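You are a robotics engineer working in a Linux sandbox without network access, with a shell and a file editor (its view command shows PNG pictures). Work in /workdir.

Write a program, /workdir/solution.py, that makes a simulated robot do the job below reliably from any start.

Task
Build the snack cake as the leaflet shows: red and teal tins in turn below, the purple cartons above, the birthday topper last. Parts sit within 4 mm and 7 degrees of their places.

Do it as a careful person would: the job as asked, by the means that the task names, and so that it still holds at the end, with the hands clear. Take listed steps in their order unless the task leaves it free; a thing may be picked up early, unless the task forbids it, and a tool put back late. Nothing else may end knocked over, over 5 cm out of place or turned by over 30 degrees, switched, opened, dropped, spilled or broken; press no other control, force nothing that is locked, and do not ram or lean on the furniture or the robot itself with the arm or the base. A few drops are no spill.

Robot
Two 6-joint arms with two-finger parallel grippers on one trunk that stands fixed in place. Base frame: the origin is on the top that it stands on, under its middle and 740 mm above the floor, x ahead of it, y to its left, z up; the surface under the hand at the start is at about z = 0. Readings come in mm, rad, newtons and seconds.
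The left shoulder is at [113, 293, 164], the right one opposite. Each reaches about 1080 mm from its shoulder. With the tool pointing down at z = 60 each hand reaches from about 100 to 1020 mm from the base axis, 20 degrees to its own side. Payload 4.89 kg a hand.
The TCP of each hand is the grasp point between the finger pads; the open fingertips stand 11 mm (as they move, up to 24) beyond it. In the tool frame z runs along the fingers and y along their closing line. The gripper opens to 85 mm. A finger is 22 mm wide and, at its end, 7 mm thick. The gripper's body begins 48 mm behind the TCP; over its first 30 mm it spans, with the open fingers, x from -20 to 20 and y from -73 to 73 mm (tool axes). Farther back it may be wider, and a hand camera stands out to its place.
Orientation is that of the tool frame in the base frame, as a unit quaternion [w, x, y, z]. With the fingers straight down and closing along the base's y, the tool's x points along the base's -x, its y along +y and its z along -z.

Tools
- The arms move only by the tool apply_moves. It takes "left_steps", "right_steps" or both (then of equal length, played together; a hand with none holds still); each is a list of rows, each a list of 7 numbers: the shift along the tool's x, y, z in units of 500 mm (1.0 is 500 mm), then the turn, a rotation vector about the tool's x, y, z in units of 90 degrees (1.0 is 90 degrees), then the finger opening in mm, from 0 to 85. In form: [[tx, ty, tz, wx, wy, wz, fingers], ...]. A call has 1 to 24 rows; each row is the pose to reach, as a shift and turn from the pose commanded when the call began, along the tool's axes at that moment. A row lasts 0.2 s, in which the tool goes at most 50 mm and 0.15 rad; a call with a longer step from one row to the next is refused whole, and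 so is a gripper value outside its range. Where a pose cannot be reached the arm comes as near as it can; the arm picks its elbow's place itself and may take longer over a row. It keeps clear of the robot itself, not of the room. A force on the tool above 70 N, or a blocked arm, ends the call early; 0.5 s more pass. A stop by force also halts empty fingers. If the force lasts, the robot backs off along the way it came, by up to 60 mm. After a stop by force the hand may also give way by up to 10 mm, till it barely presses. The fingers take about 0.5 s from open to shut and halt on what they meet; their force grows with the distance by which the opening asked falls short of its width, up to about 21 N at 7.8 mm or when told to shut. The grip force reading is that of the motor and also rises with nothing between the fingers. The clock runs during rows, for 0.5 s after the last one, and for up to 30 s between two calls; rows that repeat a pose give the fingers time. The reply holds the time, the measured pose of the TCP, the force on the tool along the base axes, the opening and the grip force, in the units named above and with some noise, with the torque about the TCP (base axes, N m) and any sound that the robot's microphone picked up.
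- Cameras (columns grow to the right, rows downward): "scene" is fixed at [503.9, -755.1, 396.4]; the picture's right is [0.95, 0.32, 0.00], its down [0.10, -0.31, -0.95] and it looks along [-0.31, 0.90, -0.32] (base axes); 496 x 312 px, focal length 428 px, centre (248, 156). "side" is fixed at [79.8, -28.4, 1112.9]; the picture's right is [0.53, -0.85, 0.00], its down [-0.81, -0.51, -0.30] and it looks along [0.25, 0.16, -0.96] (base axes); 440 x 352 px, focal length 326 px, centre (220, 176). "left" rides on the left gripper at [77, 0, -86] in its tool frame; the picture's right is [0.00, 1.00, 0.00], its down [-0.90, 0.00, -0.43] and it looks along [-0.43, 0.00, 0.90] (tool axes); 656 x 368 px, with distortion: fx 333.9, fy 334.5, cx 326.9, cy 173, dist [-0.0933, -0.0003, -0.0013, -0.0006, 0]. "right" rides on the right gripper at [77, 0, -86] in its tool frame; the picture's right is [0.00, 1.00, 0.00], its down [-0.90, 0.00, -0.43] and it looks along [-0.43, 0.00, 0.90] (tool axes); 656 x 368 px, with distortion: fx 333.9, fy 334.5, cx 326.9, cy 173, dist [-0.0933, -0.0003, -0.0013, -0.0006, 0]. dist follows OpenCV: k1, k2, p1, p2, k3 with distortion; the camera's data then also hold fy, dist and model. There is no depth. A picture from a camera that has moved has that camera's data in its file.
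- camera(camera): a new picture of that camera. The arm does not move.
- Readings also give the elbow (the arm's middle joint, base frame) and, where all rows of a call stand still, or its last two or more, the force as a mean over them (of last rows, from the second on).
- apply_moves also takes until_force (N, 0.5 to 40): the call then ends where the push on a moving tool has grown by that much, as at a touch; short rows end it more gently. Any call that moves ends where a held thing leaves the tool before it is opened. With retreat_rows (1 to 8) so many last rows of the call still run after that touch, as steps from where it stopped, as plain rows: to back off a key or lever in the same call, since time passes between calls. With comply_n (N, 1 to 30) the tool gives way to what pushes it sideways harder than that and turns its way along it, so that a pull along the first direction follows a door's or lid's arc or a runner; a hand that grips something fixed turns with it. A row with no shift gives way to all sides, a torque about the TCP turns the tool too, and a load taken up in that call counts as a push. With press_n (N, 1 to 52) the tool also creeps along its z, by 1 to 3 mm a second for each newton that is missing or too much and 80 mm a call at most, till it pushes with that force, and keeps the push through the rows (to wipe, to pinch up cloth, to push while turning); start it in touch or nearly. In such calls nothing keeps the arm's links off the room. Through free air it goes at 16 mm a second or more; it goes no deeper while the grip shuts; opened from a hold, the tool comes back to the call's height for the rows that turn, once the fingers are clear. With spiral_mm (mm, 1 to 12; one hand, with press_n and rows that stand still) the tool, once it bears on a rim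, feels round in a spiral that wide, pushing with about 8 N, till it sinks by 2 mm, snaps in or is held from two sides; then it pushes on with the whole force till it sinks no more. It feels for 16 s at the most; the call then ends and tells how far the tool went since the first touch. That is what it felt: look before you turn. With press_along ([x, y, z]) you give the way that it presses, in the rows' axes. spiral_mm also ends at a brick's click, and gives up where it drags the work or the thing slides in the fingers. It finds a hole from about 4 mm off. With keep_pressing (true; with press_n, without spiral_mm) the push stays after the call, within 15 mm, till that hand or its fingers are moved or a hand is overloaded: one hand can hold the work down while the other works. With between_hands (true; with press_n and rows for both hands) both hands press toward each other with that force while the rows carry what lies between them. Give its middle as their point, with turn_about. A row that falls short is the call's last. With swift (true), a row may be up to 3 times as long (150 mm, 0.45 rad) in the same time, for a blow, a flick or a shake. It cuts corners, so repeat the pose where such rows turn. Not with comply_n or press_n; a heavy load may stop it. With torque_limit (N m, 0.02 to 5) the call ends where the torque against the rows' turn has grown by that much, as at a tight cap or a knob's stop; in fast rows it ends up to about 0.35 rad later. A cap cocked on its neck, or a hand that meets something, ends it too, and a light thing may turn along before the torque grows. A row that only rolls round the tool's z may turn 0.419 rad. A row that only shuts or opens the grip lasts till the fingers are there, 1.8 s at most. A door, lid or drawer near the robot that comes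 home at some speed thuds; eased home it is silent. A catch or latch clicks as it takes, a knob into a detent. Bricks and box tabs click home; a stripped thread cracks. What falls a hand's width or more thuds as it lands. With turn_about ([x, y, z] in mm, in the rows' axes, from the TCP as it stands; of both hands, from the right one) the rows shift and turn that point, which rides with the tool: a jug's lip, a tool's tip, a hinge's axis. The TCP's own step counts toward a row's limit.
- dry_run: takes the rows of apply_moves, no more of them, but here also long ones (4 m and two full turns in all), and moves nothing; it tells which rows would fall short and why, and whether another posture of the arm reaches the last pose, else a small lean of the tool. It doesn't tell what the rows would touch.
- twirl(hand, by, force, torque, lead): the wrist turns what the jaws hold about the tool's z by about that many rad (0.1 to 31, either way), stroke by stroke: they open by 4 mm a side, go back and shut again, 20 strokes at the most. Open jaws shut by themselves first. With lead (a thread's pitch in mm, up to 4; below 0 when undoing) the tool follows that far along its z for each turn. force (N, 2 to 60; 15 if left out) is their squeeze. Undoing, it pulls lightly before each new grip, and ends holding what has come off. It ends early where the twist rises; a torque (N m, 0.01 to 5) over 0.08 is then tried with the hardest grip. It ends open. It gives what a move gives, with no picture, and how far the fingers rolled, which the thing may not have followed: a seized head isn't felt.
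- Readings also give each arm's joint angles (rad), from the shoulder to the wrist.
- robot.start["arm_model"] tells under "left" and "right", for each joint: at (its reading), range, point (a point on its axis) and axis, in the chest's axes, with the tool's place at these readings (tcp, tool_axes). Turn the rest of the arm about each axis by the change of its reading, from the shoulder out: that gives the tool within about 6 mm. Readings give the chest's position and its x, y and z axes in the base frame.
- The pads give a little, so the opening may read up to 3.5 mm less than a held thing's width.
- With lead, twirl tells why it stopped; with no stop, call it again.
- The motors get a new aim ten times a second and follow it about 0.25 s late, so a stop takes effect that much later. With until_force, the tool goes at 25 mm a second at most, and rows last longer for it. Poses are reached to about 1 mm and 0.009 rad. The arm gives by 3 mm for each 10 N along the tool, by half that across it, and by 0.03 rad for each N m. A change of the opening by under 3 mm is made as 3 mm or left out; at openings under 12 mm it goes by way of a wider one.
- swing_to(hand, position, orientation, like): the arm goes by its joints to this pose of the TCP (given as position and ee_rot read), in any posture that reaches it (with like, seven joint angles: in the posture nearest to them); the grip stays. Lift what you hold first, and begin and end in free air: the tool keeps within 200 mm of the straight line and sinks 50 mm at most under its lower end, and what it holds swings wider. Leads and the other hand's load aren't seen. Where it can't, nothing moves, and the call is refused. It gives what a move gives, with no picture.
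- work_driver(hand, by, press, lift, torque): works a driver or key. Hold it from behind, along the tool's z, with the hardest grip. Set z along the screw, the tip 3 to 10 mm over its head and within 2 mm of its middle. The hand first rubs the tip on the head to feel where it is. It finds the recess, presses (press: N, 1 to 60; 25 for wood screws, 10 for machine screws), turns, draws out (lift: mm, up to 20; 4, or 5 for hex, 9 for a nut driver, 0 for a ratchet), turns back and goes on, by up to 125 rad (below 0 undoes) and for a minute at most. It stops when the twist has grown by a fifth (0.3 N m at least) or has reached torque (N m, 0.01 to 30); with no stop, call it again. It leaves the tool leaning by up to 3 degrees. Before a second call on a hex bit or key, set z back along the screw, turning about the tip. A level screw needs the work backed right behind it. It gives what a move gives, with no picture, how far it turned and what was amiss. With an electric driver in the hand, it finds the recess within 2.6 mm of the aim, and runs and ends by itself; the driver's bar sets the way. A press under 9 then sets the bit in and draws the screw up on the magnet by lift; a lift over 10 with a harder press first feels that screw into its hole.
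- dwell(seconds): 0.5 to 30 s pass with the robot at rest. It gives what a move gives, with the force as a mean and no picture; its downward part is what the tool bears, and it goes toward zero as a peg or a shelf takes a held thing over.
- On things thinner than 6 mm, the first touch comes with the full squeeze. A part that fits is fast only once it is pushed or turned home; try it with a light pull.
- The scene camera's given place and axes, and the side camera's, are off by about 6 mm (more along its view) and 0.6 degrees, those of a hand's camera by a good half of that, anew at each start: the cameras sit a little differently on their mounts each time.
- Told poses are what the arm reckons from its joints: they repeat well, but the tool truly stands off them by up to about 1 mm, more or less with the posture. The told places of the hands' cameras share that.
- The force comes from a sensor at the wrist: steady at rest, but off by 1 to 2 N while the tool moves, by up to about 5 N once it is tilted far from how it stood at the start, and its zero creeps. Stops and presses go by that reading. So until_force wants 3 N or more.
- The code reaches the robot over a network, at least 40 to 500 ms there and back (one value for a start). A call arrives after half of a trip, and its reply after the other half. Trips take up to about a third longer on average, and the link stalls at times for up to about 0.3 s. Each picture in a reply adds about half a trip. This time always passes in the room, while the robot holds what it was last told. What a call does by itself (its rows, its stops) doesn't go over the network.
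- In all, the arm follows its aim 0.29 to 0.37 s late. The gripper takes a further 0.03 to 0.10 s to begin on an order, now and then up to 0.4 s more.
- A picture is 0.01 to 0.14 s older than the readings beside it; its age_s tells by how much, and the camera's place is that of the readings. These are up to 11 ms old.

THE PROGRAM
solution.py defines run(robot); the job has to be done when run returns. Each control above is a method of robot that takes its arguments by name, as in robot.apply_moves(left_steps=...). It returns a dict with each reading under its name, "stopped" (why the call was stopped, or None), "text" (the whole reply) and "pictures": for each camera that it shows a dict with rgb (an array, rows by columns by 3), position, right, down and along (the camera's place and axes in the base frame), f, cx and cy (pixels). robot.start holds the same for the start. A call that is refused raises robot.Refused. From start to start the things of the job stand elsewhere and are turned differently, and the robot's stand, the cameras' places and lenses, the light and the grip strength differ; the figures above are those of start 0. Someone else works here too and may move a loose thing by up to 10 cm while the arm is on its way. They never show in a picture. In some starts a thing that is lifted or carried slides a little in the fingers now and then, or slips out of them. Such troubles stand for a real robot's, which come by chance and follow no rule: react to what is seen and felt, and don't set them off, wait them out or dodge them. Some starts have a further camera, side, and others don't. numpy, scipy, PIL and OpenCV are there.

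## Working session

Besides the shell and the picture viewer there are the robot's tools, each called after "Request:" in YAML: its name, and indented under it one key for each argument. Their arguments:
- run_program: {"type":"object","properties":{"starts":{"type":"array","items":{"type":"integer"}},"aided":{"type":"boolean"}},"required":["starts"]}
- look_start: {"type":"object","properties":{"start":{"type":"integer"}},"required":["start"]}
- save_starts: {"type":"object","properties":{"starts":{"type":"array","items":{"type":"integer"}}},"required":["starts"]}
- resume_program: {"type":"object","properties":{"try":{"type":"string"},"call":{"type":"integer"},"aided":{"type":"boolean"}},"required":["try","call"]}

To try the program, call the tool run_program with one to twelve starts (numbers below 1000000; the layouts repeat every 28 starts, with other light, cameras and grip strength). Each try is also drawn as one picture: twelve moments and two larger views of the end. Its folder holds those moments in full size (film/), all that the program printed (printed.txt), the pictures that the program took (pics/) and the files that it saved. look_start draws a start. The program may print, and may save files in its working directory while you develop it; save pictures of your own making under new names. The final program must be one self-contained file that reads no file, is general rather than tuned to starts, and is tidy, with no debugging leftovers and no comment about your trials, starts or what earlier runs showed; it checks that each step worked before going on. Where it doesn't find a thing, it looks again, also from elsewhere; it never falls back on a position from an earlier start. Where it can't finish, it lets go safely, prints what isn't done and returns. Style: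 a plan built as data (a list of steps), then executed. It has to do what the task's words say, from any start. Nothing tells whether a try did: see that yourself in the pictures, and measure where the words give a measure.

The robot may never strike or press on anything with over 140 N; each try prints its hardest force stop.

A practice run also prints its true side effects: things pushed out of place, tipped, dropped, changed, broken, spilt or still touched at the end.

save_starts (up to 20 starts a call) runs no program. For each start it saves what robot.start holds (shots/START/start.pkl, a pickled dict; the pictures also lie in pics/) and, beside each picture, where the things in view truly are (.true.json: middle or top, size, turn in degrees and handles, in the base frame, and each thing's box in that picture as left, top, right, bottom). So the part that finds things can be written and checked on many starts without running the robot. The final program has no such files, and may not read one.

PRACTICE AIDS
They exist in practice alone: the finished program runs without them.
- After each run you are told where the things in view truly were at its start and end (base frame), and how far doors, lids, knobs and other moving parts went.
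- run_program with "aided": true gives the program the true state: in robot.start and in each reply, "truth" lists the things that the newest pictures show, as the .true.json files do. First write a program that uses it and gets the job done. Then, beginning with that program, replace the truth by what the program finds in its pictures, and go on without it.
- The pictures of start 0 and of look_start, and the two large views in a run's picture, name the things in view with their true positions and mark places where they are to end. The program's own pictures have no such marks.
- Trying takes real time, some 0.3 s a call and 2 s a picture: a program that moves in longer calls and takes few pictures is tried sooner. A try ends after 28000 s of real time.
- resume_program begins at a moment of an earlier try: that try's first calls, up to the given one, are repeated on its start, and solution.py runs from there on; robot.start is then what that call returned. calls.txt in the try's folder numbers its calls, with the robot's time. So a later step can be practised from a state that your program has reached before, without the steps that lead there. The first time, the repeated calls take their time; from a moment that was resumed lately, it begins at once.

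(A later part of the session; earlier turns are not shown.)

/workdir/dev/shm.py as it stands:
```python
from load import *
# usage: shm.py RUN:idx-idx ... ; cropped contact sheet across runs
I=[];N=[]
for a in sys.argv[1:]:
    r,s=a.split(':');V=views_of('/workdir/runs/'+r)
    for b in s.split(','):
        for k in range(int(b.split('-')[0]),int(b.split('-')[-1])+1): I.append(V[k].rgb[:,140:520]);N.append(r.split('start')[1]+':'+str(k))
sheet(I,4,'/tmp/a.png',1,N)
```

Request:
run_program:
  starts: [119,130,116,126,168,169,170,171,172,173,174,175]

```text
start 119: the program ran to its end; ended at 703 s after 387 calls; force stops 0; side effects: none; picture: runs/052_start119/film.png
truly, at the start (base frame, mm): round cake board middle [351.0, -5.0, 19.0], turned -90.0 degrees; square pillar middle [172.0, 177.0, 52.0], turned 78.0 degrees; red wafer roll tin middle [181.0, 29.0, 45.0], turned 96.0 degrees; teal wafer roll tin middle [351.0, 168.0, 45.0], turned -3.0 degrees; red wafer roll tin middle [135.0, 97.0, 45.0], turned -13.0 degrees; teal wafer roll tin middle [467.0, 376.0, 45.0], turned -87.0 degrees; red wafer roll tin middle [225.0, 371.0, 45.0], turned 80.0 degrees; teal wafer roll tin middle [430.0, 190.0, 45.0], turned -113.0 degrees; middle tier middle [398.0, -201.0, 42.0], turned 173.0 degrees; plum drop carton middle [177.0, -317.0, 31.0], turned 3.0 degrees; plum drop carton middle [124.0, -206.0, 31.0], turned 75.0 degrees; plum drop carton middle [239.0, -201.0, 31.0], turned -29.0 degrees; plum drop carton middle [265.0, -283.0, 31.0], turned -68.0 degrees; top tier middle [327.0, -413.0, 22.0], turned -107.0 degrees; birthday topper middle [359.0, 286.0, 57.0], turned -126.0 degrees; leaflet middle [607.0, 17.0, 133.0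], turned -88.0 degrees
truly, at the end (base frame, mm): round cake board middle [352.0, -5.0, 19.0], turned -91.0 degrees; square pillar middle [352.0, -5.0, 68.0], turned 90.0 degrees; red wafer roll tin middle [411.0, 28.0, 61.0], turned 95.0 degrees; teal wafer roll tin middle [410.0, -40.0, 61.0], turned -4.0 degrees; red wafer roll tin middle [294.0, 29.0, 61.0], turned -12.0 degrees; teal wafer roll tin middle [293.0, -39.0, 61.0], turned -89.0 degrees; red wafer roll tin middle [351.0, -73.0, 61.0], turned 4.0 degrees; teal wafer roll tin middle [353.0, 62.0, 61.0], turned -114.0 degrees; middle tier middle [352.0, -6.0, 147.0], turned 180.0 degrees; plum drop carton middle [351.0, -55.0, 142.0], turned -1.0 degrees; plum drop carton middle [302.0, -5.0, 142.0], turned 90.0 degrees; plum drop carton middle [351.0, 44.0, 142.0], turned 0.0 degrees; plum drop carton middle [402.0, -5.0, 142.0], turned -90.0 degrees; top tier middle [351.0, -5.0, 197.0], turned -90.0 degrees; birthday topper middle [351.0, -5.0, 247.0], turned -90.0 degrees; topper holder middle [359.0, 286.0, 15.0], turned 54.0 degrees
Setback: the part is not between the fingers.
The cake is built.

start 130: the program ran to its end; ended at 695 s after 369 calls; force stops 0; side effects: none; picture: runs/052_start130/film.png
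truly, at the start (base frame, mm): round cake board middle [277.0, 287.0, 19.0], turned 96.0 degrees; square pillar middle [165.0, 594.0, 52.0], turned 9.0 degrees; red wafer roll tin middle [342.0, 481.0, 45.0], turned -179.0 degrees; teal wafer roll tin middle [430.0, 457.0, 45.0], turned -40.0 degrees; red wafer roll tin middle [360.0, 612.0, 45.0], turned -9.0 degrees; teal wafer roll tin middle [292.0, 617.0, 45.0], turned -176.0 degrees; red wafer roll tin middle [246.0, 461.0, 45.0], turned 94.0 degrees; teal wafer roll tin middle [269.0, 707.0, 45.0], turned -17.0 degrees; middle tier middle [280.0, 75.0, 42.0], turned -103.0 degrees; plum drop carton middle [208.0, -62.0, 31.0], turned -135.0 degrees; plum drop carton middle [430.0, 335.0, 31.0], turned 173.0 degrees; plum drop carton middle [133.0, -56.0, 31.0], turned -24.0 degrees; plum drop carton middle [161.0, 141.0, 31.0], turned 105.0 degrees; top tier middle [465.0, -68.0, 22.0], turned 107.0 degrees; birthday topper middle [450.0, 594.0, 57.0], turned -107.0 degrees; topper holder middle [450.0, 594.0, 15.0], turned 73.0 degrees
truly, at the end (base frame, mm): round cake board middle [277.0, 287.0, 19.0], turned 96.0 degrees; square pillar middle [277.0, 287.0, 68.0], turned 6.0 degrees; red wafer roll tin middle [332.0, 327.0, 61.0], turned -175.0 degrees; teal wafer roll tin middle [222.0, 247.0, 61.0], turned -36.0 degrees; red wafer roll tin middle [284.0, 220.0, 61.0], turned -3.0 degrees; teal wafer roll tin middle [339.0, 259.0, 61.0], turned 176.0 degrees; red wafer roll tin middle [215.0, 314.0, 61.0], turned 69.0 degrees; teal wafer roll tin middle [269.0, 354.0, 61.0], turned -9.0 degrees; middle tier middle [277.0, 286.0, 147.0], turned -84.0 degrees; plum drop carton middle [282.0,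 237.0, 142.0], turned -173.0 degrees; plum drop carton middle [271.0, 336.0, 142.0], turned -174.0 degrees; plum drop carton middle [227.0, 281.0, 142.0], turned 96.0 degrees; plum drop carton middle [326.0, 291.0, 142.0], turned 96.0 degrees; top tier middle [276.0, 286.0, 197.0], turned 96.0 degrees; birthday topper middle [277.0, 287.0, 247.0], turned -84.0 degrees; yellow t-shirt middle [307.0, -519.0, 32.0], its own corners (two of the hem, then the upper outer ends) [[386.0, -515.0, 1.0], [314.0, -523.0, 1.0], [258.0, -421.0, 1.0], [362.0, -596.0, 1.0]], the middle of its top edge [223.0, -497.0, 5.0], 20% lying open
truly, parts that move: ceiling light switch rocker turns from -7 (shut) to 7 (open) degrees: 7 at the start, 7 to 7 on the way, 7 at the end
The cake is built.

start 116: the program ran to its end; ended at 1027 s after 441 calls; force stops 0; side effects: none; picture: runs/052_start116/film.png
truly, at the start (base frame, mm): round cake board middle [370.0, 92.0, 19.0], turned -174.0 degrees; square pillar middle [472.0, 335.0, 52.0], turned -108.0 degrees; red wafer roll tin middle [574.0, 333.0, 45.0], turned -179.0 degrees; teal wafer roll tin middle [321.0, 440.0, 45.0], turned -170.0 degrees; red wafer roll tin middle [222.0, 61.0, 45.0], turned 7.0 degrees; teal wafer roll tin middle [476.0, 277.0, 45.0], turned 88.0 degrees; red wafer roll tin middle [260.0, 301.0, 45.0], turned -19.0 degrees; teal wafer roll tin middle [168.0, 175.0, 45.0], turned 177.0 degrees; middle tier middle [308.0, -136.0, 42.0], turned -93.0 degrees; plum drop carton middle [580.0, -269.0, 31.0], turned -77.0 degrees; plum drop carton middle [171.0, 73.0, 31.0], turned -95.0 degrees; plum drop carton middle [208.0, -253.0, 31.0], turned -59.0 degrees; plum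 drop carton middle [189.0, -365.0, 31.0], turned -110.0 degrees; top tier middle [360.0, -363.0, 22.0], turned 84.0 degrees; birthday topper middle [400.0, 273.0, 57.0], turned -104.0 degrees; topper holder middle [400.0, 273.0, 15.0], turned 76.0 degrees
truly, at the end (base frame, mm): round cake board middle [371.0, 89.0, 19.0], turned -179.0 degrees; square pillar middle [372.0, 90.0, 68.0], turned 91.0 degrees; red wafer roll tin middle [406.0, 31.0, 61.0], turned -177.0 degrees; teal wafer roll tin middle [339.0, 30.0, 61.0], turned -169.0 degrees; red wafer roll tin middle [404.0, 148.0, 61.0], turned -22.0 degrees; teal wafer roll tin middle [439.0, 91.0, 61.0], turned 91.0 degrees; red wafer roll tin middle [304.0, 88.0, 61.0], turned -19.0 degrees; teal wafer roll tin middle [336.0, 147.0, 61.0], turned 179.0 degrees; middle tier middle [371.0, 90.0, 147.0], turned -89.0 degrees; plum drop carton middle [321.0, 89.0, 142.0], turned -87.0 degrees; plum drop carton middle [372.0, 39.0, 142.0], turned -179.0 degrees; plum drop carton middle [421.0, 91.0, 142.0], turned -89.0 degrees; plum drop carton middle [370.0, 140.0, 142.0], turned 2.0 degrees; top tier middle [372.0, 90.0, 197.0], turned 90.0 degrees; birthday topper middle [370.0, 90.0, 247.0], turned -179.0 degrees; leaflet middle [608.0, -9.0, 133.0], turned -88.0 degrees
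truly, parts that move: ceiling light switch rocker turns from -7 (shut) to 7 (open) degrees: 7 at the start, 7 to 7 on the way, 7 at the end; door lever turns from 0 (shut) to 40 (open) degrees: -0 at the start, -0 to -0 on the way, -0 at the end
Setback: the left arm was stopped: stopped in row 5 (left hand): the held thing left the tool; the commanded pose is now the measured one.
Setback: the pillar does not go into its place.
Setback: the right arm has no place to look from.
The cake is built.

start 126: the program ran to its end; ended at 781 s after 354 calls; force stops 0; side effects: none; picture: runs/052_start126/film.png
truly, at the start (base frame, mm): round cake board middle [337.0, 125.0, 19.0], turned -166.0 degrees; square pillar middle [291.0, 318.0, 52.0], turned 98.0 degrees; red wafer roll tin middle [408.0, 306.0, 45.0], turned -175.0 degrees; teal wafer roll tin middle [155.0, 299.0, 45.0], turned 62.0 degrees; red wafer roll tin middle [407.0, 505.0, 45.0], turned -161.0 degrees; teal wafer roll tin middle [137.0, 57.0, 45.0], turned -23.0 degrees; red wafer roll tin middle [228.0, 372.0, 45.0], turned 65.0 degrees; teal wafer roll tin middle [196.0, 519.0, 45.0], turned -128.0 degrees; middle tier middle [345.0, -95.0, 42.0], turned -97.0 degrees; plum drop carton middle [190.0, -33.0, 31.0], turned 14.0 degrees; plum drop carton middle [305.0, -216.0, 31.0], turned 106.0 degrees; plum drop carton middle [110.0, -145.0, 31.0], turned -155.0 degrees; plum drop carton middle [210.0, -159.0, 31.0], turned 114.0 degrees; top tier middle [437.0, -285.0, 22.0], turned -63.0 degrees; birthday topper middle [505.0, 327.0, 57.0], turned -87.0 degrees; leaflet middle [598.0, 51.0, 133.0], turned -88.0 degrees
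truly, at the end (base frame, mm): round cake board middle [337.0, 125.0, 19.0], turned -166.0 degrees; square pillar middle [337.0, 125.0, 68.0], turned 104.0 degrees; red wafer roll tin middle [384.0, 76.0, 61.0], turned -177.0 degrees; teal wafer roll tin middle [402.0, 142.0, 61.0], turned 32.0 degrees; red wafer roll tin middle [272.0, 108.0, 61.0], turned -162.0 degrees; teal wafer roll tin middle [319.0, 60.0, 61.0], turned -24.0 degrees; red wafer roll tin middle [356.0, 190.0, 61.0], turned 35.0 degrees; teal wafer roll tin middle [290.0, 174.0, 61.0], turned -98.0 degrees; middle tier middle [337.0, 124.0, 147.0], turned -76.0 degrees; plum drop carton middle [348.0, 76.0, 142.0], turned 14.0 degrees; plum drop carton middle [288.0, 113.0, 142.0], turned 104.0 degrees; plum drop carton middle [324.0, 172.0, 142.0], turned -166.0 degrees; plum drop carton middle [385.0, 135.0, 142.0], turned 104.0 degrees; top tier middle [336.0, 124.0, 197.0], turned -76.0 degrees; birthday topper middle [337.0, 124.0, 247.0], turned -166.0 degrees; leaflet middle [598.0, 51.0, 133.0], turned -88.0 degrees
The cake is built.

start 168: the program ran to its end; ended at 795 s after 390 calls; force stops 0; side effects: none; picture: runs/052_start168/film.png
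truly, at the start (base frame, mm): round cake board middle [364.0, 71.0, 19.0], turned 19.0 degrees; square pillar middle [433.0, 532.0, 52.0], turned 123.0 degrees; red wafer roll tin middle [189.0, 414.0, 45.0], turned 19.0 degrees; teal wafer roll tin middle [224.0, 309.0, 45.0], turned -145.0 degrees; red wafer roll tin middle [344.0, 267.0, 45.0], turned 29.0 degrees; teal wafer roll tin middle [339.0, 477.0, 45.0], turned 79.0 degrees; red wafer roll tin middle [421.0, 238.0, 45.0], turned 90.0 degrees; teal wafer roll tin middle [317.0, 394.0, 45.0], turned 19.0 degrees; middle tier middle [382.0, -205.0, 42.0], turned 20.0 degrees; plum drop carton middle [148.0, 14.0, 31.0], turned 158.0 degrees; plum drop carton middle [242.0, 229.0, 31.0], turned 176.0 degrees; plum drop carton middle [109.0, -280.0, 31.0], turned -138.0 degrees; plum drop carton middle [122.0, -196.0, 31.0], turned 5.0 degrees; top tier middle [101.0, -110.0, 22.0], turned -161.0 degrees; birthday topper middle [527.0, 317.0, 57.0], turned -80.0 degrees; leaflet middle [613.0, -8.0, 133.0], turned -91.0 degrees
truly, at the end (base frame, mm): round cake board middle [363.0, 72.0, 19.0], turned 19.0 degrees; square pillar middle [363.0, 73.0, 68.0], turned 109.0 degrees; red wafer roll tin middle [376.0, 139.0, 61.0], turned 157.0 degrees; teal wafer roll tin middle [312.0, 118.0, 61.0], turned -128.0 degrees; red wafer roll tin middle [299.0, 51.0, 61.0], turned 34.0 degrees; teal wafer roll tin middle [350.0, 6.0, 61.0], turned 82.0 degrees; red wafer roll tin middle [415.0, 29.0, 61.0], turned 94.0 degrees; teal wafer roll tin middle [427.0, 95.0, 61.0], turned 22.0 degrees; middle tier middle [363.0, 73.0, 147.0], turned 19.0 degrees; plum drop carton middle [379.0, 26.0, 142.0], turned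 -161.0 degrees; plum drop carton middle [410.0, 89.0, 142.0], turned 108.0 degrees; plum drop carton middle [346.0, 120.0, 142.0], turned -161.0 degrees; plum drop carton middle [316.0, 56.0, 142.0], turned -71.0 degrees; top tier middle [362.0, 73.0, 197.0], turned -161.0 degrees; birthday topper middle [362.0, 73.0, 247.0], turned -161.0 degrees
Setback: the part is not between the fingers.
The cake is built.

start 169: the program ran to its end; ended at 824 s after 401 calls; force stops 0; side effects: none; picture: runs/052_start169/film.png
truly, at the start (base frame, mm): round cake board middle [372.0, 93.0, 19.0], turned -147.0 degrees; square pillar middle [491.0, 276.0, 52.0], turned 25.0 degrees; red wafer roll tin middle [290.0, 319.0, 45.0], turned -23.0 degrees; teal wafer roll tin middle [327.0, 418.0, 45.0], turned -9.0 degrees; red wafer roll tin middle [207.0, 468.0, 45.0], turned 151.0 degrees; teal wafer roll tin middle [362.0, 527.0, 45.0], turned -22.0 degrees; red wafer roll tin middle [185.0, 162.0, 45.0], turned -161.0 degrees; teal wafer roll tin middle [384.0, 305.0, 45.0], turned 100.0 degrees; middle tier middle [396.0, -189.0, 42.0], turned -3.0 degrees; plum drop carton middle [129.0, 36.0, 31.0], turned 159.0 degrees; plum drop carton middle [100.0, -271.0, 31.0], turned 143.0 degrees; plum drop carton middle [105.0, -173.0, 31.0], turned 148.0 degrees; plum drop carton middle [250.0, -160.0, 31.0], turned -75.0 degrees; top tier middle [407.0, -347.0, 22.0], turned 96.0 degrees; birthday topper middle [428.0, 422.0, 57.0], turned -113.0 degrees; ceiling light switch rocker middle [734.0, 500.0, 403.0], turned to 7.0 degrees (shut -7.0, open 7.0)
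truly, at the end (base frame, mm): round cake board middle [372.0, 93.0, 19.0], turned -147.0 degrees; square pillar middle [372.0, 93.0, 68.0], turned 33.0 degrees; red wafer roll tin middle [316.0, 56.0, 61.0], turned -21.0 degrees; teal wafer roll tin middle [312.0, 123.0, 61.0], turned -5.0 degrees; teal wafer roll tin middle [376.0, 25.0, 61.0], turned -18.0 degrees; red wafer roll tin middle [433.0, 63.0, 61.0], turned -159.0 degrees; teal wafer roll tin middle [429.0, 130.0, 61.0], turned 105.0 degrees; middle tier middle [372.0, 93.0, 147.0], turned 34.0 degrees; plum drop carton middle [399.0, 51.0, 142.0], turned -146.0 degrees; plum drop carton middle [344.0, 134.0, 142.0], turned -146.0 degrees; plum drop carton middle [331.0, 65.0, 142.0], turned 124.0 degrees; plum drop carton middle [413.0, 121.0, 142.0], turned -57.0 degrees; top tier middle [372.0, 93.0, 197.0], turned 123.0 degrees; birthday topper middle [372.0, 93.0, 247.0], turned -147.0 degrees; leaflet middle [624.0, 100.0, 133.0], turned -90.0 degrees
truly, parts that move: ceiling light switch rocker turns from -7 (shut) to 7 (open) degrees: 7 at the start, 7 to 7 on the way, 7 at the end
Setback: a part is not where it was.
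Setback: the right arm was stopped: stopped in row 6 (right hand): the held thing left the tool; the commanded pose is now the measured one.
The cake is built.

start 170: the program ran to its end; ended at 780 s after 389 calls; force stops 0; side effects: none; picture: runs/052_start170/film.png
truly, at the start (base frame, mm): round cake board middle [335.0, 0.0, 19.0], turned -90.0 degrees; square pillar middle [364.0, 300.0, 52.0], turned -143.0 degrees; red wafer roll tin middle [330.0, 180.0, 45.0], turned -130.0 degrees; teal wafer roll tin middle [115.0, 94.0, 45.0], turned 61.0 degrees; red wafer roll tin middle [264.0, 273.0, 45.0], turned -124.0 degrees; teal wafer roll tin middle [438.0, 190.0, 45.0], turned -115.0 degrees; red wafer roll tin middle [424.0, 401.0, 45.0], turned -173.0 degrees; teal wafer roll tin middle [162.0, 322.0, 45.0], turned -168.0 degrees; middle tier middle [403.0, -221.0, 42.0], turned -160.0 degrees; plum drop carton middle [198.0, 112.0, 31.0], turned -46.0 degrees; plum drop carton middle [163.0, -17.0, 31.0], turned -38.0 degrees; plum drop carton middle [199.0, -139.0, 31.0], turned -152.0 degrees; plum drop carton middle [268.0, -279.0, 31.0], turned -175.0 degrees; top tier middle [306.0, -403.0, 22.0], turned -154.0 degrees; birthday topper middle [454.0, 299.0, 57.0], turned -115.0 degrees; leaflet middle [620.0, 38.0, 133.0], turned -92.0 degrees
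truly, at the end (base frame, mm): round cake board middle [335.0, 0.0, 19.0], turned -90.0 degrees; square pillar middle [335.0, 0.0, 68.0], turned 180.0 degrees; red wafer roll tin middle [394.0, 33.0, 61.0], turned -130.0 degrees; teal wafer roll tin middle [394.0, -34.0, 61.0], turned 60.0 degrees; red wafer roll tin middle [277.0, 34.0, 61.0], turned -124.0 degrees; teal wafer roll tin middle [335.0, 67.0, 61.0], turned -115.0 degrees; red wafer roll tin middle [336.0, -68.0, 61.0], turned 112.0 degrees; teal wafer roll tin middle [277.0, -34.0, 61.0], turned 147.0 degrees; middle tier middle [335.0, 0.0, 147.0], turned -180.0 degrees; plum drop carton middle [385.0, 0.0, 142.0], turned -90.0 degrees; plum drop carton middle [335.0, -50.0, 142.0], turned 0.0 degrees; plum drop carton middle [335.0, 50.0, 142.0], turned -180.0 degrees; plum drop carton middle [285.0, 0.0, 142.0], turned -88.0 degrees; top tier middle [335.0, 0.0, 197.0], turned -180.0 degrees; birthday topper middle [335.0, 0.0, 247.0], turned -90.0 degrees; topper holder middle [455.0, 299.0, 15.0], turned 65.0 degrees
truly, parts that move: ceiling light switch rocker turns from -7 (shut) to 7 (open) degrees: 7 at the start, 7 to 7 on the way, 7 at the end
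The cake is built.

start 171: the program ran to its end; ended at 700 s after 373 calls; force stops 0; side effects: none; picture: runs/052_start171/film.png
truly, at the start (base frame, mm): round cake board middle [304.0, 120.0, 19.0], turned -90.0 degrees; square pillar middle [423.0, 310.0, 52.0], turned 118.0 degrees; red wafer roll tin middle [448.0, 162.0, 45.0], turned 97.0 degrees; teal wafer roll tin middle [273.0, 294.0, 45.0], turned 173.0 degrees; red wafer roll tin middle [498.0, 345.0, 45.0], turned -113.0 degrees; teal wafer roll tin middle [294.0, 462.0, 45.0], turned 49.0 degrees; red wafer roll tin middle [192.0, 336.0, 45.0], turned 170.0 degrees; teal wafer roll tin middle [592.0, 343.0, 45.0], turned -34.0 degrees; middle tier middle [321.0, -130.0, 42.0], turned -88.0 degrees; plum drop carton middle [449.0, 235.0, 31.0], turned -9.0 degrees; plum drop carton middle [248.0, -15.0, 31.0], turned -164.0 degrees; plum drop carton middle [198.0, -87.0, 31.0], turned 157.0 degrees; plum drop carton middle [209.0, -239.0, 31.0], turned 161.0 degrees; top tier middle [410.0, -290.0, 22.0], turned 8.0 degrees; birthday topper middle [381.0, 386.0, 57.0], turned -107.0 degrees; leaflet middle [616.0, 32.0, 133.0], turned -93.0 degrees
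truly, at the end (base frame, mm): round cake board middle [304.0, 120.0, 19.0], turned -90.0 degrees; square pillar middle [304.0, 120.0, 68.0], turned 89.0 degrees; red wafer roll tin middle [362.0, 154.0, 61.0], turned 97.0 degrees; teal wafer roll tin middle [245.0, 87.0, 61.0], turned 172.0 degrees; red wafer roll tin middle [303.0, 53.0, 61.0], turned -113.0 degrees; teal wafer roll tin middle [304.0, 188.0, 61.0], turned 19.0 degrees; red wafer roll tin middle [245.0, 155.0, 61.0], turned 126.0 degrees; teal wafer roll tin middle [362.0, 86.0, 61.0], turned -35.0 degrees; middle tier middle [304.0, 121.0, 147.0], turned -91.0 degrees; plum drop carton middle [354.0, 120.0, 142.0], turned -92.0 degrees; plum drop carton middle [302.0, 71.0, 142.0], turned 179.0 degrees; plum drop carton middle [254.0, 121.0, 142.0], turned -90.0 degrees; plum drop carton middle [304.0, 170.0, 142.0], turned 180.0 degrees; top tier middle [304.0, 121.0, 197.0], turned -1.0 degrees; birthday topper middle [303.0, 121.0, 247.0], turned -91.0 degrees; leaflet middle [616.0, 32.0, 133.0], turned -93.0 degrees
The cake is built.

start 172: the program ran to its end; ended at 704 s after 347 calls; force stops 0; side effects: none; picture: runs/052_start172/film.png
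truly, at the start (base frame, mm): round cake board middle [370.0, 92.0, 19.0], turned -174.0 degrees; square pillar middle [472.0, 335.0, 52.0], turned -108.0 degrees; red wafer roll tin middle [574.0, 333.0, 45.0], turned -179.0 degrees; teal wafer roll tin middle [321.0, 440.0, 45.0], turned -170.0 degrees; red wafer roll tin middle [222.0, 61.0, 45.0], turned 7.0 degrees; teal wafer roll tin middle [476.0, 277.0, 45.0], turned 88.0 degrees; red wafer roll tin middle [260.0, 301.0, 45.0], turned -19.0 degrees; teal wafer roll tin middle [168.0, 175.0, 45.0], turned 177.0 degrees; middle tier middle [308.0, -136.0, 42.0], turned -93.0 degrees; plum drop carton middle [580.0, -269.0, 31.0], turned -77.0 degrees; plum drop carton middle [171.0, 73.0, 31.0], turned -95.0 degrees; plum drop carton middle [208.0, -253.0, 31.0], turned -59.0 degrees; plum drop carton middle [189.0, -365.0, 31.0], turned -110.0 degrees; top tier middle [360.0, -363.0, 22.0], turned 84.0 degrees; birthday topper middle [400.0, 273.0, 57.0], turned -104.0 degrees; ceiling light switch rocker middle [734.0, 400.0, 403.0], turned to 7.0 degrees (shut -7.0, open 7.0)
truly, at the end (base frame, mm): round cake board middle [369.0, 93.0, 19.0], turned -175.0 degrees; square pillar middle [369.0, 93.0, 68.0], turned -175.0 degrees; red wafer roll tin middle [407.0, 37.0, 61.0], turned 169.0 degrees; teal wafer roll tin middle [340.0, 32.0, 61.0], turned -166.0 degrees; red wafer roll tin middle [398.0, 154.0, 61.0], turned -34.0 degrees; teal wafer roll tin middle [437.0, 99.0, 61.0], turned 92.0 degrees; red wafer roll tin middle [302.0, 87.0, 61.0], turned -16.0 degrees; teal wafer roll tin middle [331.0, 149.0, 61.0], turned -178.0 degrees; middle tier middle [369.0, 93.0, 148.0], turned -82.0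 degrees; plum drop carton middle [319.0, 90.0, 152.0], turned -74.0 degrees; plum drop carton middle [376.0, 44.0, 142.0], turned -172.0 degrees; plum drop carton middle [418.0, 100.0, 142.0], turned -82.0 degrees; plum drop carton middle [189.0, -365.0, 31.0], turned -110.0 degrees; top tier middle [360.0, -363.0, 22.0], turned 84.0 degrees; birthday topper middle [400.0, 273.0, 57.0], turned -104.0 degrees; topper holder middle [400.0, 273.0, 15.0], turned 76.0 degrees
truly, parts that move: ceiling light switch rocker turns from -7 (shut) to 7 (open) degrees: 7 at the start, 7 to 7 on the way, 7 at the end
Setback: the carton does not go into its place.
Setback: there is no place to put the part down.
Setback: there is no place to put the part down.
Setback: there is no place to put the part down.
Setback: there is no place to put the part down.
Setback: there is no place to put the part down.
Setback: there is no place to put the part down.
While leaving: there is no place to put the part down.
While leaving: there is no place to put the part down.
Not in place: carton, carton, top tier, topper.

start 173: the program ran to its end; ended at 680 s after 365 calls; force stops 0; side effects: none; picture: runs/052_start173/film.png
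truly, at the start (base frame, mm): round cake board middle [360.0, 31.0, 19.0], turned -93.0 degrees; square pillar middle [152.0, 198.0, 52.0], turned 137.0 degrees; red wafer roll tin middle [117.0, 1.0, 45.0], turned 99.0 degrees; teal wafer roll tin middle [391.0, 447.0, 45.0], turned -111.0 degrees; red wafer roll tin middle [145.0, 87.0, 45.0], turned -84.0 degrees; teal wafer roll tin middle [406.0, 209.0, 45.0], turned -77.0 degrees; red wafer roll tin middle [226.0, 403.0, 45.0], turned -76.0 degrees; teal wafer roll tin middle [284.0, 247.0, 45.0], turned -97.0 degrees; middle tier middle [423.0, -184.0, 42.0], turned 15.0 degrees; plum drop carton middle [33.0, -256.0, 31.0], turned -78.0 degrees; plum drop carton middle [126.0, -117.0, 31.0], turned 23.0 degrees; plum drop carton middle [196.0, -146.0, 31.0], turned 112.0 degrees; plum drop carton middle [170.0, -281.0, 31.0], turned -151.0 degrees; top tier middle [371.0, -412.0, 22.0], turned 145.0 degrees; birthday topper middle [408.0, 305.0, 57.0], turned -55.0 degrees; leaflet middle [632.0, -12.0, 133.0], turned -90.0 degrees
truly, at the end (base frame, mm): round cake board middle [360.0, 31.0, 19.0], turned -93.0 degrees; square pillar middle [360.0, 31.0, 68.0], turned 87.0 degrees; red wafer roll tin middle [356.0, -37.0, 61.0], turned 127.0 degrees; teal wafer roll tin middle [417.0, -6.0, 61.0], turned -115.0 degrees; red wafer roll tin middle [420.0, 61.0, 61.0], turned -87.0 degrees; teal wafer roll tin middle [299.0, 0.0, 61.0], turned -80.0 degrees; red wafer roll tin middle [303.0, 67.0, 61.0], turned -66.0 degrees; teal wafer roll tin middle [363.0, 98.0, 61.0], turned -101.0 degrees; middle tier middle [360.0, 31.0, 147.0], turned -2.0 degrees; plum drop carton middle [362.0, 81.0, 142.0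], turned -3.0 degrees; plum drop carton middle [358.0, -19.0, 142.0], turned -3.0 degrees; plum drop carton middle [410.0, 29.0, 142.0], turned 86.0 degrees; plum drop carton middle [310.0, 33.0, 142.0], turned -92.0 degrees; top tier middle [360.0, 31.0, 197.0], turned 177.0 degrees; birthday topper middle [360.0, 31.0, 247.0], turned -93.0 degrees; leaflet middle [632.0, -12.0, 133.0], turned -90.0 degrees
Setback: a part is not where it was.
The cake is built.

start 174: the program ran to its end; ended at 867 s after 434 calls; force stops 0; side effects: none; picture: runs/052_start174/film.png
truly, at the start (base frame, mm): round cake board middle [351.0, 502.0, 19.0], turned -84.0 degrees; square pillar middle [180.0, 618.0, 52.0], turned 7.0 degrees; red wafer roll tin middle [374.0, 854.0, 45.0], turned 99.0 degrees; teal wafer roll tin middle [601.0, 761.0, 45.0], turned 119.0 degrees; red wafer roll tin middle [107.0, 570.0, 45.0], turned -71.0 degrees; teal wafer roll tin middle [463.0, 736.0, 45.0], turned -143.0 degrees; red wafer roll tin middle [162.0, 806.0, 45.0], turned -23.0 degrees; teal wafer roll tin middle [248.0, 811.0, 45.0], turned 59.0 degrees; middle tier middle [441.0, 293.0, 42.0], turned 179.0 degrees; plum drop carton middle [288.0, 198.0, 31.0], turned -18.0 degrees; plum drop carton middle [478.0, 177.0, 31.0], turned 125.0 degrees; plum drop carton middle [150.0, 301.0, 31.0], turned 55.0 degrees; plum drop carton middle [220.0, 331.0, 31.0], turned 16.0 degrees; top tier middle [151.0, 128.0, 22.0], turned 112.0 degrees; birthday topper middle [358.0, 715.0, 57.0], turned -50.0 degrees; topper holder middle [358.0, 715.0, 15.0], turned 130.0 degrees
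truly, at the end (base frame, mm): round cake board middle [351.0, 501.0, 19.0], turned -84.0 degrees; square pillar middle [352.0, 501.0, 68.0], turned 6.0 degrees; red wafer roll tin middle [359.0, 434.0, 61.0], turned 105.0 degrees; teal wafer roll tin middle [297.0, 461.0, 61.0], turned 98.0 degrees; red wafer roll tin middle [289.0, 528.0, 61.0], turned -78.0 degrees; teal wafer roll tin middle [344.0, 568.0, 61.0], turned -135.0 degrees; red wafer roll tin middle [406.0, 541.0, 61.0], turned -31.0 degrees; teal wafer roll tin middle [413.0, 474.0, 61.0], turned 64.0 degrees; middle tier middle [352.0, 501.0, 147.0], turned -174.0 degrees; plum drop carton middle [347.0, 550.0, 142.0], turned 6.0 degrees; plum drop carton middle [402.0, 505.0, 142.0], turned 96.0 degrees; plum drop carton middle [303.0, 495.0, 142.0], turned 96.0 degrees; plum drop carton middle [357.0, 451.0, 142.0], turned 6.0 degrees; top tier middle [353.0, 500.0, 197.0], turned 96.0 degrees; birthday topper middle [351.0, 501.0, 247.0], turned -84.0 degrees; leaflet middle [624.0, 500.0, 133.0], turned -90.0 degrees
truly, parts that move: ceiling light switch rocker turns from -7 (shut) to 7 (open) degrees: 7 at the start, 7 to 7 on the way, 7 at the end
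Setback: can't find the teal tin.
The cake is built.

start 175: the program ran to its end; ended at 713 s after 374 calls; force stops 0; side effects: none; picture: runs/052_start175/film.png
truly, at the start (base frame, mm): round cake board middle [351.0, -5.0, 19.0], turned -90.0 degrees; square pillar middle [172.0, 177.0, 52.0], turned 78.0 degrees; red wafer roll tin middle [181.0, 29.0, 45.0], turned 96.0 degrees; teal wafer roll tin middle [351.0, 168.0, 45.0], turned -3.0 degrees; red wafer roll tin middle [135.0, 97.0, 45.0], turned -13.0 degrees; teal wafer roll tin middle [467.0, 376.0, 45.0], turned -87.0 degrees; red wafer roll tin middle [225.0, 371.0, 45.0], turned 80.0 degrees; teal wafer roll tin middle [430.0, 190.0, 45.0], turned -113.0 degrees; middle tier middle [398.0, -201.0, 42.0], turned 173.0 degrees; plum drop carton middle [177.0, -317.0, 31.0], turned 3.0 degrees; plum drop carton middle [124.0, -206.0, 31.0], turned 75.0 degrees; plum drop carton middle [239.0, -201.0, 31.0], turned -29.0 degrees; plum drop carton middle [265.0, -283.0, 31.0], turned -68.0 degrees; top tier middle [327.0, -413.0, 22.0], turned -107.0 degrees; birthday topper middle [359.0, 286.0, 57.0], turned -126.0 degrees; leaflet middle [607.0, 17.0, 133.0], turned -88.0 degrees
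truly, at the end (base frame, mm): round cake board middle [352.0, -5.0, 19.0], turned -90.0 degrees; square pillar middle [352.0, -5.0, 68.0], turned 90.0 degrees; red wafer roll tin middle [410.0, 28.0, 61.0], turned 95.0 degrees; teal wafer roll tin middle [410.0, -39.0, 61.0], turned -3.0 degrees; red wafer roll tin middle [293.0, 29.0, 61.0], turned -12.0 degrees; teal wafer roll tin middle [292.0, -39.0, 61.0], turned -92.0 degrees; red wafer roll tin middle [351.0, -73.0, 61.0], turned 4.0 degrees; teal wafer roll tin middle [352.0, 63.0, 61.0], turned -114.0 degrees; middle tier middle [351.0, -5.0, 147.0], turned -180.0 degrees; plum drop carton middle [352.0, -55.0, 142.0], turned 0.0 degrees; plum drop carton middle [302.0, -5.0, 142.0], turned 90.0 degrees; plum drop carton middle [351.0, 44.0, 142.0], turned -1.0 degrees; plum drop carton middle [401.0, -5.0, 142.0], turned -89.0 degrees; top tier middle [352.0, -6.0, 197.0], turned -90.0 degrees; birthday topper middle [352.0, -5.0, 247.0], turned -90.0 degrees; topper holder middle [360.0, 286.0, 15.0], turned 54.0 degrees
The cake is built.
```

```bash
cd /workdir; python dev/sum.py 52; grep -n "^==" runs/052_start172/log.txt | tail -6; n=$(grep -n "^== middle" runs/052_start172/log.txt | tail -1 | cut -d: -f1); tail -n +$n runs/052_start172/log.txt | grep -v "touch\|  see" | cut -c1-130
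```

```text
052_start116 | pilL [the left arm was stopped: stopped in row 5 (left hand): the he @18] | pilL ~0.60(-11,0,5,6d) miss(-1,6d@26) miss(19,0d@29) miss(19,0d@32) miss(18,1d@35) [the pillar does not go into its place  @35] ~0.71(11,-0,2,7d) | pilL | redL | teaL | teaL | redL | redL | teaL | midL | carL | carR15 | carR53 ~0.97(-4,-0,-4,3d) miss(5,4d@114) | carR60 [the right arm has no place to look from  @122] | toptiL | topL30 END [] 1027.20
052_start119 | pilL | redL | teaL | teaL | redL | redL15 | teaL | midR ~0.94(-0,-0,5,0d) | carR | carR | carR15 ~0.91(-1,-0,-1,3d) | carL | toptiR gone top tier [ 327.05 -412.92    0.64] [the part is not between the fingers  @101] | toptiR | topL30 END [] 703.40
052_start126 | pilL | redL | teaR | teaL23 | redL | redL15 | teaL15 | midL | carL | carL | carR | carR | toptiR | topL23 END [] 781.00
052_start130 | tea>L | pilL15 | teaL | redL | redL | teaL | teaL | redL15 | midL | carL | carL | carL | carL | toptiL | topL38 END [] 694.50
052_start168 | pilL | redL | teaL | teaL | redL | redL38 ~0.99(-4,-1,3,4d) | teaL15 ~0.86(-1,0,-3,1d) | midR gone middle tier [ 382.16 -205.36    0.52] [the part is not between the fingers  @69] | midR | carL | carL | carR | carL15 | toptiL | topL30 END [] 794.80
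052_start169 | pilL ~0.91(-0,0,3,0d) | redL | teaL | teaL | redL | redL23 | teaL | midR gone middle tier [ 397.04 -190.15   -0.47] [a part is not where it was  @65] | midR [the right arm was stopped: stopped in row 6 (right hand): the  @70] | midR | carL | carL | carR | carL | toptiR | topL30 END [] 823.80
052_start170 | pilL | redL | teaL | teaL | redL | redL15 (dry6/15) | teaL30 | midR | carR | carL | carL | carR | toptiR15 | topL30 END [] 780.30
052_start171 | pilL | teaL | redL | redL | teaL | teaL15 | redL23 | midL | carL | carL | carL | carR | toptiR | topL30 END [] 699.80
052_start172 | pilL | redL | teaL | teaL | redL | redL | teaL | midL ~0.97(0,-0,5,0d) | carL | carR15 | carR53 ~0.95(-9,0,-4,5d) miss(8,5d@99) ~0.89(-8,-0,-3,12d) miss(7,12d@102) ~0.79(-4,0,-10,3d) miss(9,3d@105) ~0.68(-3,0,-10,9d) miss(9,8d@108) [the carton does not go into its place  @108] [there is no place to put the part down  @108] [there is no place to put the part down  @108] [there is no place to put the part down  @108] [there is no place to put the part down  @108] [there is no place to put the part down  @108] [there is no place to put the part down  @108] END ['carton', 'carton', 'top tier', 'topper'] 704.10
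052_start173 | pilL | teaL | redR | redL | teaL | teaL | redL15 | midR | carR | carR | carL | carL [a part is not where it was  @93] | carL | toptiR | topL30 END [] 680.40
052_start174 [can't find the teal tin  @28] | pilL | redL | teaL | teaL | redL | redL23 | teaL | midL | carL | carL | carL15 | carL45 | toptiL | topL30 END [] 867.30
052_start175 | pilL | redL | teaL | teaL | redL | redL15 | teaL | midR | carR | carR | carR15 | carL | toptiR | topL30 END [] 712.90
139:== red tin True left 3.20 0.00 349.10 #59
160:== teal tin True left 4.19 0.00 387.60 #66
187:== middle tier True left 3.39 0.00 440.50 #73
203:== carton True left 3.31 0.00 473.80 #80
221:== carton True right 8.02 15.00 527.20 #87
248:== carton True right 20.86 53.00 592.00 #94
== middle tier True left 3.39 0.00 440.50 #73
  gap 26.00 22.5 #75
  gripped [ 307.57 -134.94    0.1 ] 86.52
  load 0.97 [0.1 -0.2 4.9 0.3 0.4 -0.0] 22.4 #76
  cake 0.78/1086 [0.5 -0.9 -1.5 0.0 0.0 0.0]
  base 0.93/106 [0.2 -0.3 0.0 0.0 -0.0 0.3]
  load 0.97 [0.0 0.0 0.0 0.0 0.0 0.0] 21.6 #77
  cake 0.83/222 [0.2 0.6 0.6 0.0 0.0 0.1]
  base 0.00/0 [0.0 0.0 0.0 0.0 0.0 0.0]
  stop 0 stopped in row 12 (left hand): the force on the tool changed by as much as was asked; the 
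  load 0.97 [0.0 0.0 0.0 0.0 0.0 0.0] 21.8 #78
  in [-0.6 0.2 0.1 -0.1 -0.0 -0.0] [ 0.  -0.4  1.7] #79
  placed middle tier 0.92/748 [-0.3 0.2 0.3 0.1 -0.0 0.0]
== carton True left 3.31 0.00 473.80 #80
  gap 35.60 1.3 #82
  gripped [170.87  73.35   0.4 ] 85.15
  load 0.96 [0.0 0.0 0.0 0.0 0.0 0.0] 0.8 #83
  cake 0.90/784 [-0.5 0.3 -0.0 0.0 0.0 0.0]
  base 0.87/708 [-0.0 -0.0 0.1 -0.1 0.0 0.0]
  load 0.97 [0.0 0.0 0.0 0.0 0.0 0.0] 0.8 #84
  cake 0.89/785 [0.3 -0.1 0.2 0.0 0.0 0.0]
  base 0.87/703 [0.0 0.0 0.1 -0.0 -0.0 -0.0]
  load 0.95 [0.4 0.0 -0.0 0.0 1.2 -0.1] 1.1 #85
  in [0.1 0.4 -1.8 1.1 0.1 0.3] [ 0.3 -1.5  2.3] #86
  placed carton 0.80/90 [-0.3 0.3 -0.5 0.2 -0.1 0.1]
== carton True right 8.02 15.00 527.20 #87
  gap 35.20 1.1 #89
  gripped [ 208.63 -253.21   -0.2 ] -58.83
  load 0.85 [0.0 0.0 0.0 0.0 0.0 0.0] 0.7 #90
  cake 0.84/865 [0.7 -0.4 0.2 0.0 0.0 0.1]
  base 0.90/580 [0.0 0.0 0.3 0.1 0.1 0.2]
  load 0.85 [0.0 0.0 0.0 0.0 0.0 0.0] 1.0 #91
  cake 0.90/892 [0.4 0.0 -0.5 0.0 0.0 -0.1]
  base 0.93/573 [0.0 -0.0 0.3 -0.0 0.0 0.1]
  load 0.82 [0.0 0.0 0.0 0.0 0.0 0.0] 0.8 #92
  in [0.1 0.3 -1.4 -0.0 -0.1 0.2] [ 1.1 -0.6  0.8] #93
  placed carton 0.82/66 [-0.0 0.2 -0.8 0.0 0.2 0.9]
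  placed carton 0.84/81 [-0.4 0.1 -0.1 0.0 -0.6 0.5]
noway carton left 0.00 other
noway carton left 0.00 other
noway carton left 15.00 other
noway carton left 15.00 other
noway carton left 15.00 other
noway carton left 15.00 the left arm has no free way
== carton True right 20.86 53.00 592.00 #94
  gap 35.20 1.5 #96
  gripped [ 581.67 -268.04    1.29] 93.37
  load 0.93 [0.0 0.0 0.0 0.0 0.0 0.0] 1.1 #97
  cake 0.67/720 [0.1 0.3 -0.2 0.0 0.0 0.9]
  base 0.81/528 [-0.0 -0.0 -0.0 -0.0 -0.0 -0.1]
  load 0.92 [0.0 0.0 0.0 0.0 0.0 0.0] 2.1 #98
  cake 0.56/710 [0.5 0.1 0.3 0.0 0.0 0.1]
  base 0.73/470 [-0.2 -0.1 0.1 -0.0 -0.1 -0.1]
  load 0.95 [-8.9 0.0 -3.6 0.3 -5.0 -0.3] 1.5 #99
  in [3.1 0.5 8.3 1.1 -5.2 0.3] [-1.9  0.8  2.6]
  load 0.92 [0.0 0.0 0.0 0.0 0.0 0.0] 1.5 #100
  cake 0.61/827 [-0.4 -0.2 -0.2 0.0 0.0 -1.0]
  base 0.79/588 [-0.0 0.1 -0.1 0.1 0.0 0.2]
  load 0.91 [0.0 0.0 0.0 0.0 0.0 0.0] 2.2 #101
  cake 0.56/793 [1.0 0.3 0.3 0.0 0.0 -0.0]
  base 0.73/470 [-1.1 -0.2 -0.1 -0.0 -0.0 0.0]
  load 0.89 [-8.4 -0.2 -3.3 0.1 -11.9 -0.5] 1.1 #102
  in [3.9 0.8 7.4 2.7 -11.6 0.3] [-2.6  0.3  2.8]
  load 0.90 [0.0 0.0 0.0 0.0 0.0 0.0] 1.3 #103
  cake 0.74/917 [0.1 -0.1 -0.2 0.0 0.0 0.0]
  base 0.85/514 [-0.1 0.2 0.0 0.1 0.0 -0.8]
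  load 0.87 [0.0 0.0 0.0 0.0 0.0 0.0] 1.5 #104
  cake 0.81/840 [-0.1 0.0 0.1 0.0 0.0 -0.0]
  base 0.83/455 [0.3 0.1 -0.2 -0.1 -0.0 0.1]
  load 0.79 [-3.5 0.3 -9.7 -0.4 3.1 0.7] 1.7 #105
  in [-1.8 -0.4 8.9 -0.0 3.2 -0.1] [-1.  -0.3  0.9]
  load 0.85 [1.1 -0.0 2.0 -0.1 0.3 -0.1] 1.9 #106
  cake 0.76/927 [0.4 -0.6 0.2 0.0 0.0 -0.1]
  base 0.83/520 [0.1 0.1 -0.0 0.1 0.0 -0.0]
  load 0.85 [0.0 0.0 0.0 0.0 0.0 0.0] 1.0 #107
  cake 0.76/835 [-0.4 0.2 -0.1 0.0 0.0 -0.0]
  base 0.80/448 [0.4 -0.1 -0.2 -0.0 -0.0 -0.0]
  load 0.68 [-2.6 0.1 -10.3 -0.1 8.7 0.3] 2.0 #108
  in [-4.3 -1.0 9.2 -1.8 8.3 -0.2] [-1.5 -0.2  4.2]
TROUBLE the carton does not go into its place 
TROUBLE there is no place to put the part down 
TROUBLE there is no place to put the part down 
TROUBLE there is no place to put the part down 
TROUBLE there is no place to put the part down 
TROUBLE there is no place to put the part down 
TROUBLE there is no place to put the part down 
  stop 0 stopped in row 4 (right hand): the force on the tool changed by as much as was asked; the 
END ['carton', 'carton', 'top tier', 'topper'] 704.10
```

```bash
cd /workdir/dev; python shm.py 052_start172:96-99,101,102,105,108; cat rep.py; sed -n '/^== pillar/,/^== red/p' ../runs/052_start116/log.txt | grep -v "touch\|astray?" | cut -c1-120 | head -75
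```

```text
from t_plan import *
def setarm(c,a,T):
    q=a.linkage.joints(T)[0];r=c.robot
    r.r={**r.r,a.side+'_position':T[:3,3],a.side+'_ee_rot':np.roll(Rotation.from_matrix(T[:3,:3]).as_quat(),1),a.side+'_joint angles':np.insert(q,2,0)};c.reading=r.r;a.aim=T
def scene(run,k,done):
    "builder in the state of view k with the given plan steps done"
    V=views_of('/workdir/runs/'+run);B=builder(int(run.split('start')[1])%28);c=B.cell;c.things=list(V[k].things);B.cake=next(t for t in c.things if t.kind is BOARD)
    for i in done:
        s=B.plan[i];B.enter(s,B.seat(s))
    B.cake.kind=assembly(B.parts);B.prepared=True
    for a in c.arms: setarm(c,a,next(v for v in V[k::-1] if v.side==a.side).tool)
    return B,V
== pillar True left 2.91 0.00 97.60 #16
  see red tin 0.87/184 [-2.0 -0.8 -0.2 0.0 0.0 0.0]
  see teal tin 0.60/111 [-1.8 -1.0 0.4 0.0 0.0 0.0]
  see topper 0.88/88 [-2.0 -0.3 -0.3 0.0 0.0 1.0]
  see pillar 0.67/118 [-1.7 0.3 -0.0 0.0 0.0 -2.0] #17
  see red tin 0.97/120 [0.1 -0.2 0.2 0.0 0.0 0.0]
  see teal tin 0.53/255 [0.2 -0.3 0.5 0.0 0.0 -0.0]
  see topper 0.91/133 [-0.3 0.0 -0.1 0.0 0.0 -0.0]
  see pillar 0.31/148 [0.2 -0.3 0.3 0.0 0.0 -1.5]
  gap 30.10 35.0 #18
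  see pillar 0.38/55 [-0.0 -0.1 0.0 0.0 0.0 0.3]
  gripped [470.35 334.72   0.31] -18.07
TROUBLE the left arm was stopped: stopped in row 5 (left hand): the held thing left the tool; the commanded pose is now 
  forces [0.1 0.1 0.  0.  0.  0.  0. ] #19
find pillar 1.67 [470.31 335.18  -0.02] 0.00 #20
  see pillar 0.77/84 [0.1 0.4 0.0 0.0 0.0 0.5]
== pillar True left 2.89 0.00 134.30 #21
  see red tin 0.89/178 [-0.2 -0.1 -0.1 0.0 0.0 -0.0]
  see teal tin 0.70/109 [-0.4 -0.0 0.1 0.0 0.0 0.0]
  see topper 0.79/86 [0.2 -0.2 -0.2 0.0 0.0 -0.1]
  see pillar 0.74/118 [-0.1 0.1 0.0 0.0 0.0 0.4] #22
  see red tin 0.99/127 [-0.1 0.4 0.1 0.0 0.0 -0.0]
  see teal tin 0.50/256 [0.2 0.3 -0.1 0.0 0.0 0.0]
  see topper 0.96/134 [-0.4 0.5 0.0 0.0 0.0 0.1]
  see pillar 0.39/135 [-0.1 -0.1 0.3 0.0 0.0 -0.3]
  gap 30.10 35.3 #23
  see pillar 0.35/52 [0.2 0.9 0.0 0.0 0.0 0.5]
  gripped [469.6  336.95   0.02] 72.18
  load 0.65 [0.0 0.0 0.0 0.0 0.0 0.0] 35.3 #24
  cake 0.97/748 [-2.1 -0.1 -0.3 0.0 0.0 0.1]
  load 0.61 [0.0 0.0 0.0 0.0 0.0 0.0] 35.3 #25
  cake 0.95/954 [0.2 0.1 0.0 0.0 0.0 0.0]
  stop 0 stopped in row 14 (left hand): the force on the tool changed by as much as was asked; the 
  load 0.60 [-10.8 0.3 4.7 -0.1 -6.3 0.2] 35.0 #26
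  in [10.7 0.8 -1.1 0.7 -6.4 -0.3] [0.1 0.2 0.2]
  load 0.57 [0.0 0.0 0.0 0.0 0.0 0.0] 35.5 #27
  cake 0.92/711 [-0.3 -0.3 -0.1 0.0 0.0 -0.0]
  load 0.58 [0.0 0.0 0.0 0.0 0.0 0.0] 35.4 #28
  cake 0.96/848 [0.2 0.1 0.1 0.0 0.0 -0.1]
  stop 0 stopped in row 9 (left hand): the force on the tool changed by as much as was asked; the c
  spiral [-1.9 -2.3 19.2 -0.3 -0.2 -0.9] None
  load 0.57 [0.0 0.0 0.0 0.0 0.0 0.0] 35.3 #29
  in [-3.1 -3.0 19.2 -0.4 -0.1 -0.9] [ 2.  -2.5  4.5]
  load 0.55 [0.0 0.0 0.0 0.0 0.0 0.0] 34.7 #30
  cake 0.94/700 [0.5 -1.8 -0.2 0.0 0.0 -1.3]
  load 0.56 [0.0 0.0 0.0 0.0 0.0 0.0] 35.5 #31
  cake 0.95/849 [-0.0 0.2 0.3 0.0 0.0 -0.1]
  stop 0 stopped in row 9 (left hand): the force on the tool changed by as much as was asked; the c
  spiral [-0.7 1.4 19.1 0.2 0.3 0.7] None
  load 0.52 [0.0 0.0 0.0 0.0 0.0 0.0] 35.3 #32
  in [-4.8 0.7 18.9 0.1 0.3 0.6] [-1.   0.   5.6]
  load 0.51 [0.0 0.0 0.0 0.0 0.0 0.0] 34.8 #33
  cake 0.92/723 [0.0 -0.2 -0.2 0.0 0.0 -1.6]
  load 0.53 [0.0 0.0 0.0 0.0 0.0 0.0] 35.5 #34
  cake 0.93/872 [-0.1 0.4 0.0 0.0 0.0 -0.0]
  stop 0 stopped in row 9 (left hand): the force on the tool changed by as much as was asked; the c
  spiral [4.8 -1.7 18.8 0.7 -0.5 -1.3] None
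  load 0.47 [0.0 0.0 0.0 0.0 0.0 0.0] 35.5 #35
  in [7.0 -1.6 18.4 0.7 -0.6 -1.2] [0.6 4.8 6.1]
TROUBLE the pillar does not go into its place 
  load 0.71 [10.6 -0.2 1.8 0.1 7.2 0.0] 36.0 #36
  load 0.69 [0.0 0.0 0.0 0.0 0.0 0.0] 35.4 #37
  down [-2.2 -1.0 -1.0 -0.1 0.2 -0.1] #38
  see middle tier 0.98/248 [-1.4 0.2 -0.4 0.0 0.0 -0.0]
  see red tin 1.00/42 [-0.6 0.1 0.1 0.0 0.0 0.0]
  see carton 0.44/41 [-1.7 -0.6 -0.0 0.0 0.0 -1.2]
  see pillar 0.90/104 [-2.2 -0.9 -0.0 0.0 0.0 -0.4]
== pillar True left 2.51 0.00 278.40 #39
  see middle tier 0.98/347 [0.4 -0.4 -0.5 0.0 0.0 0.1]
  see red tin 0.83/213 [0.4 -0.3 -0.4 0.0 0.0 -0.0]
  see carton 0.98/93 [-0.8 -0.6 0.1 0.0 0.0 -1.3]
  see pillar 1.00/112 [0.6 -0.1 -0.0 0.0 0.0 -0.1] #40
  see middle tier 0.85/281 [0.1 -0.1 -0.3 0.0 0.0 -0.1]
  see red tin 0.84/259 [-0.1 0.1 -0.1 0.0 0.0 0.0]
  see carton 0.99/113 [-0.1 0.1 0.2 0.0 0.0 -0.6]
```

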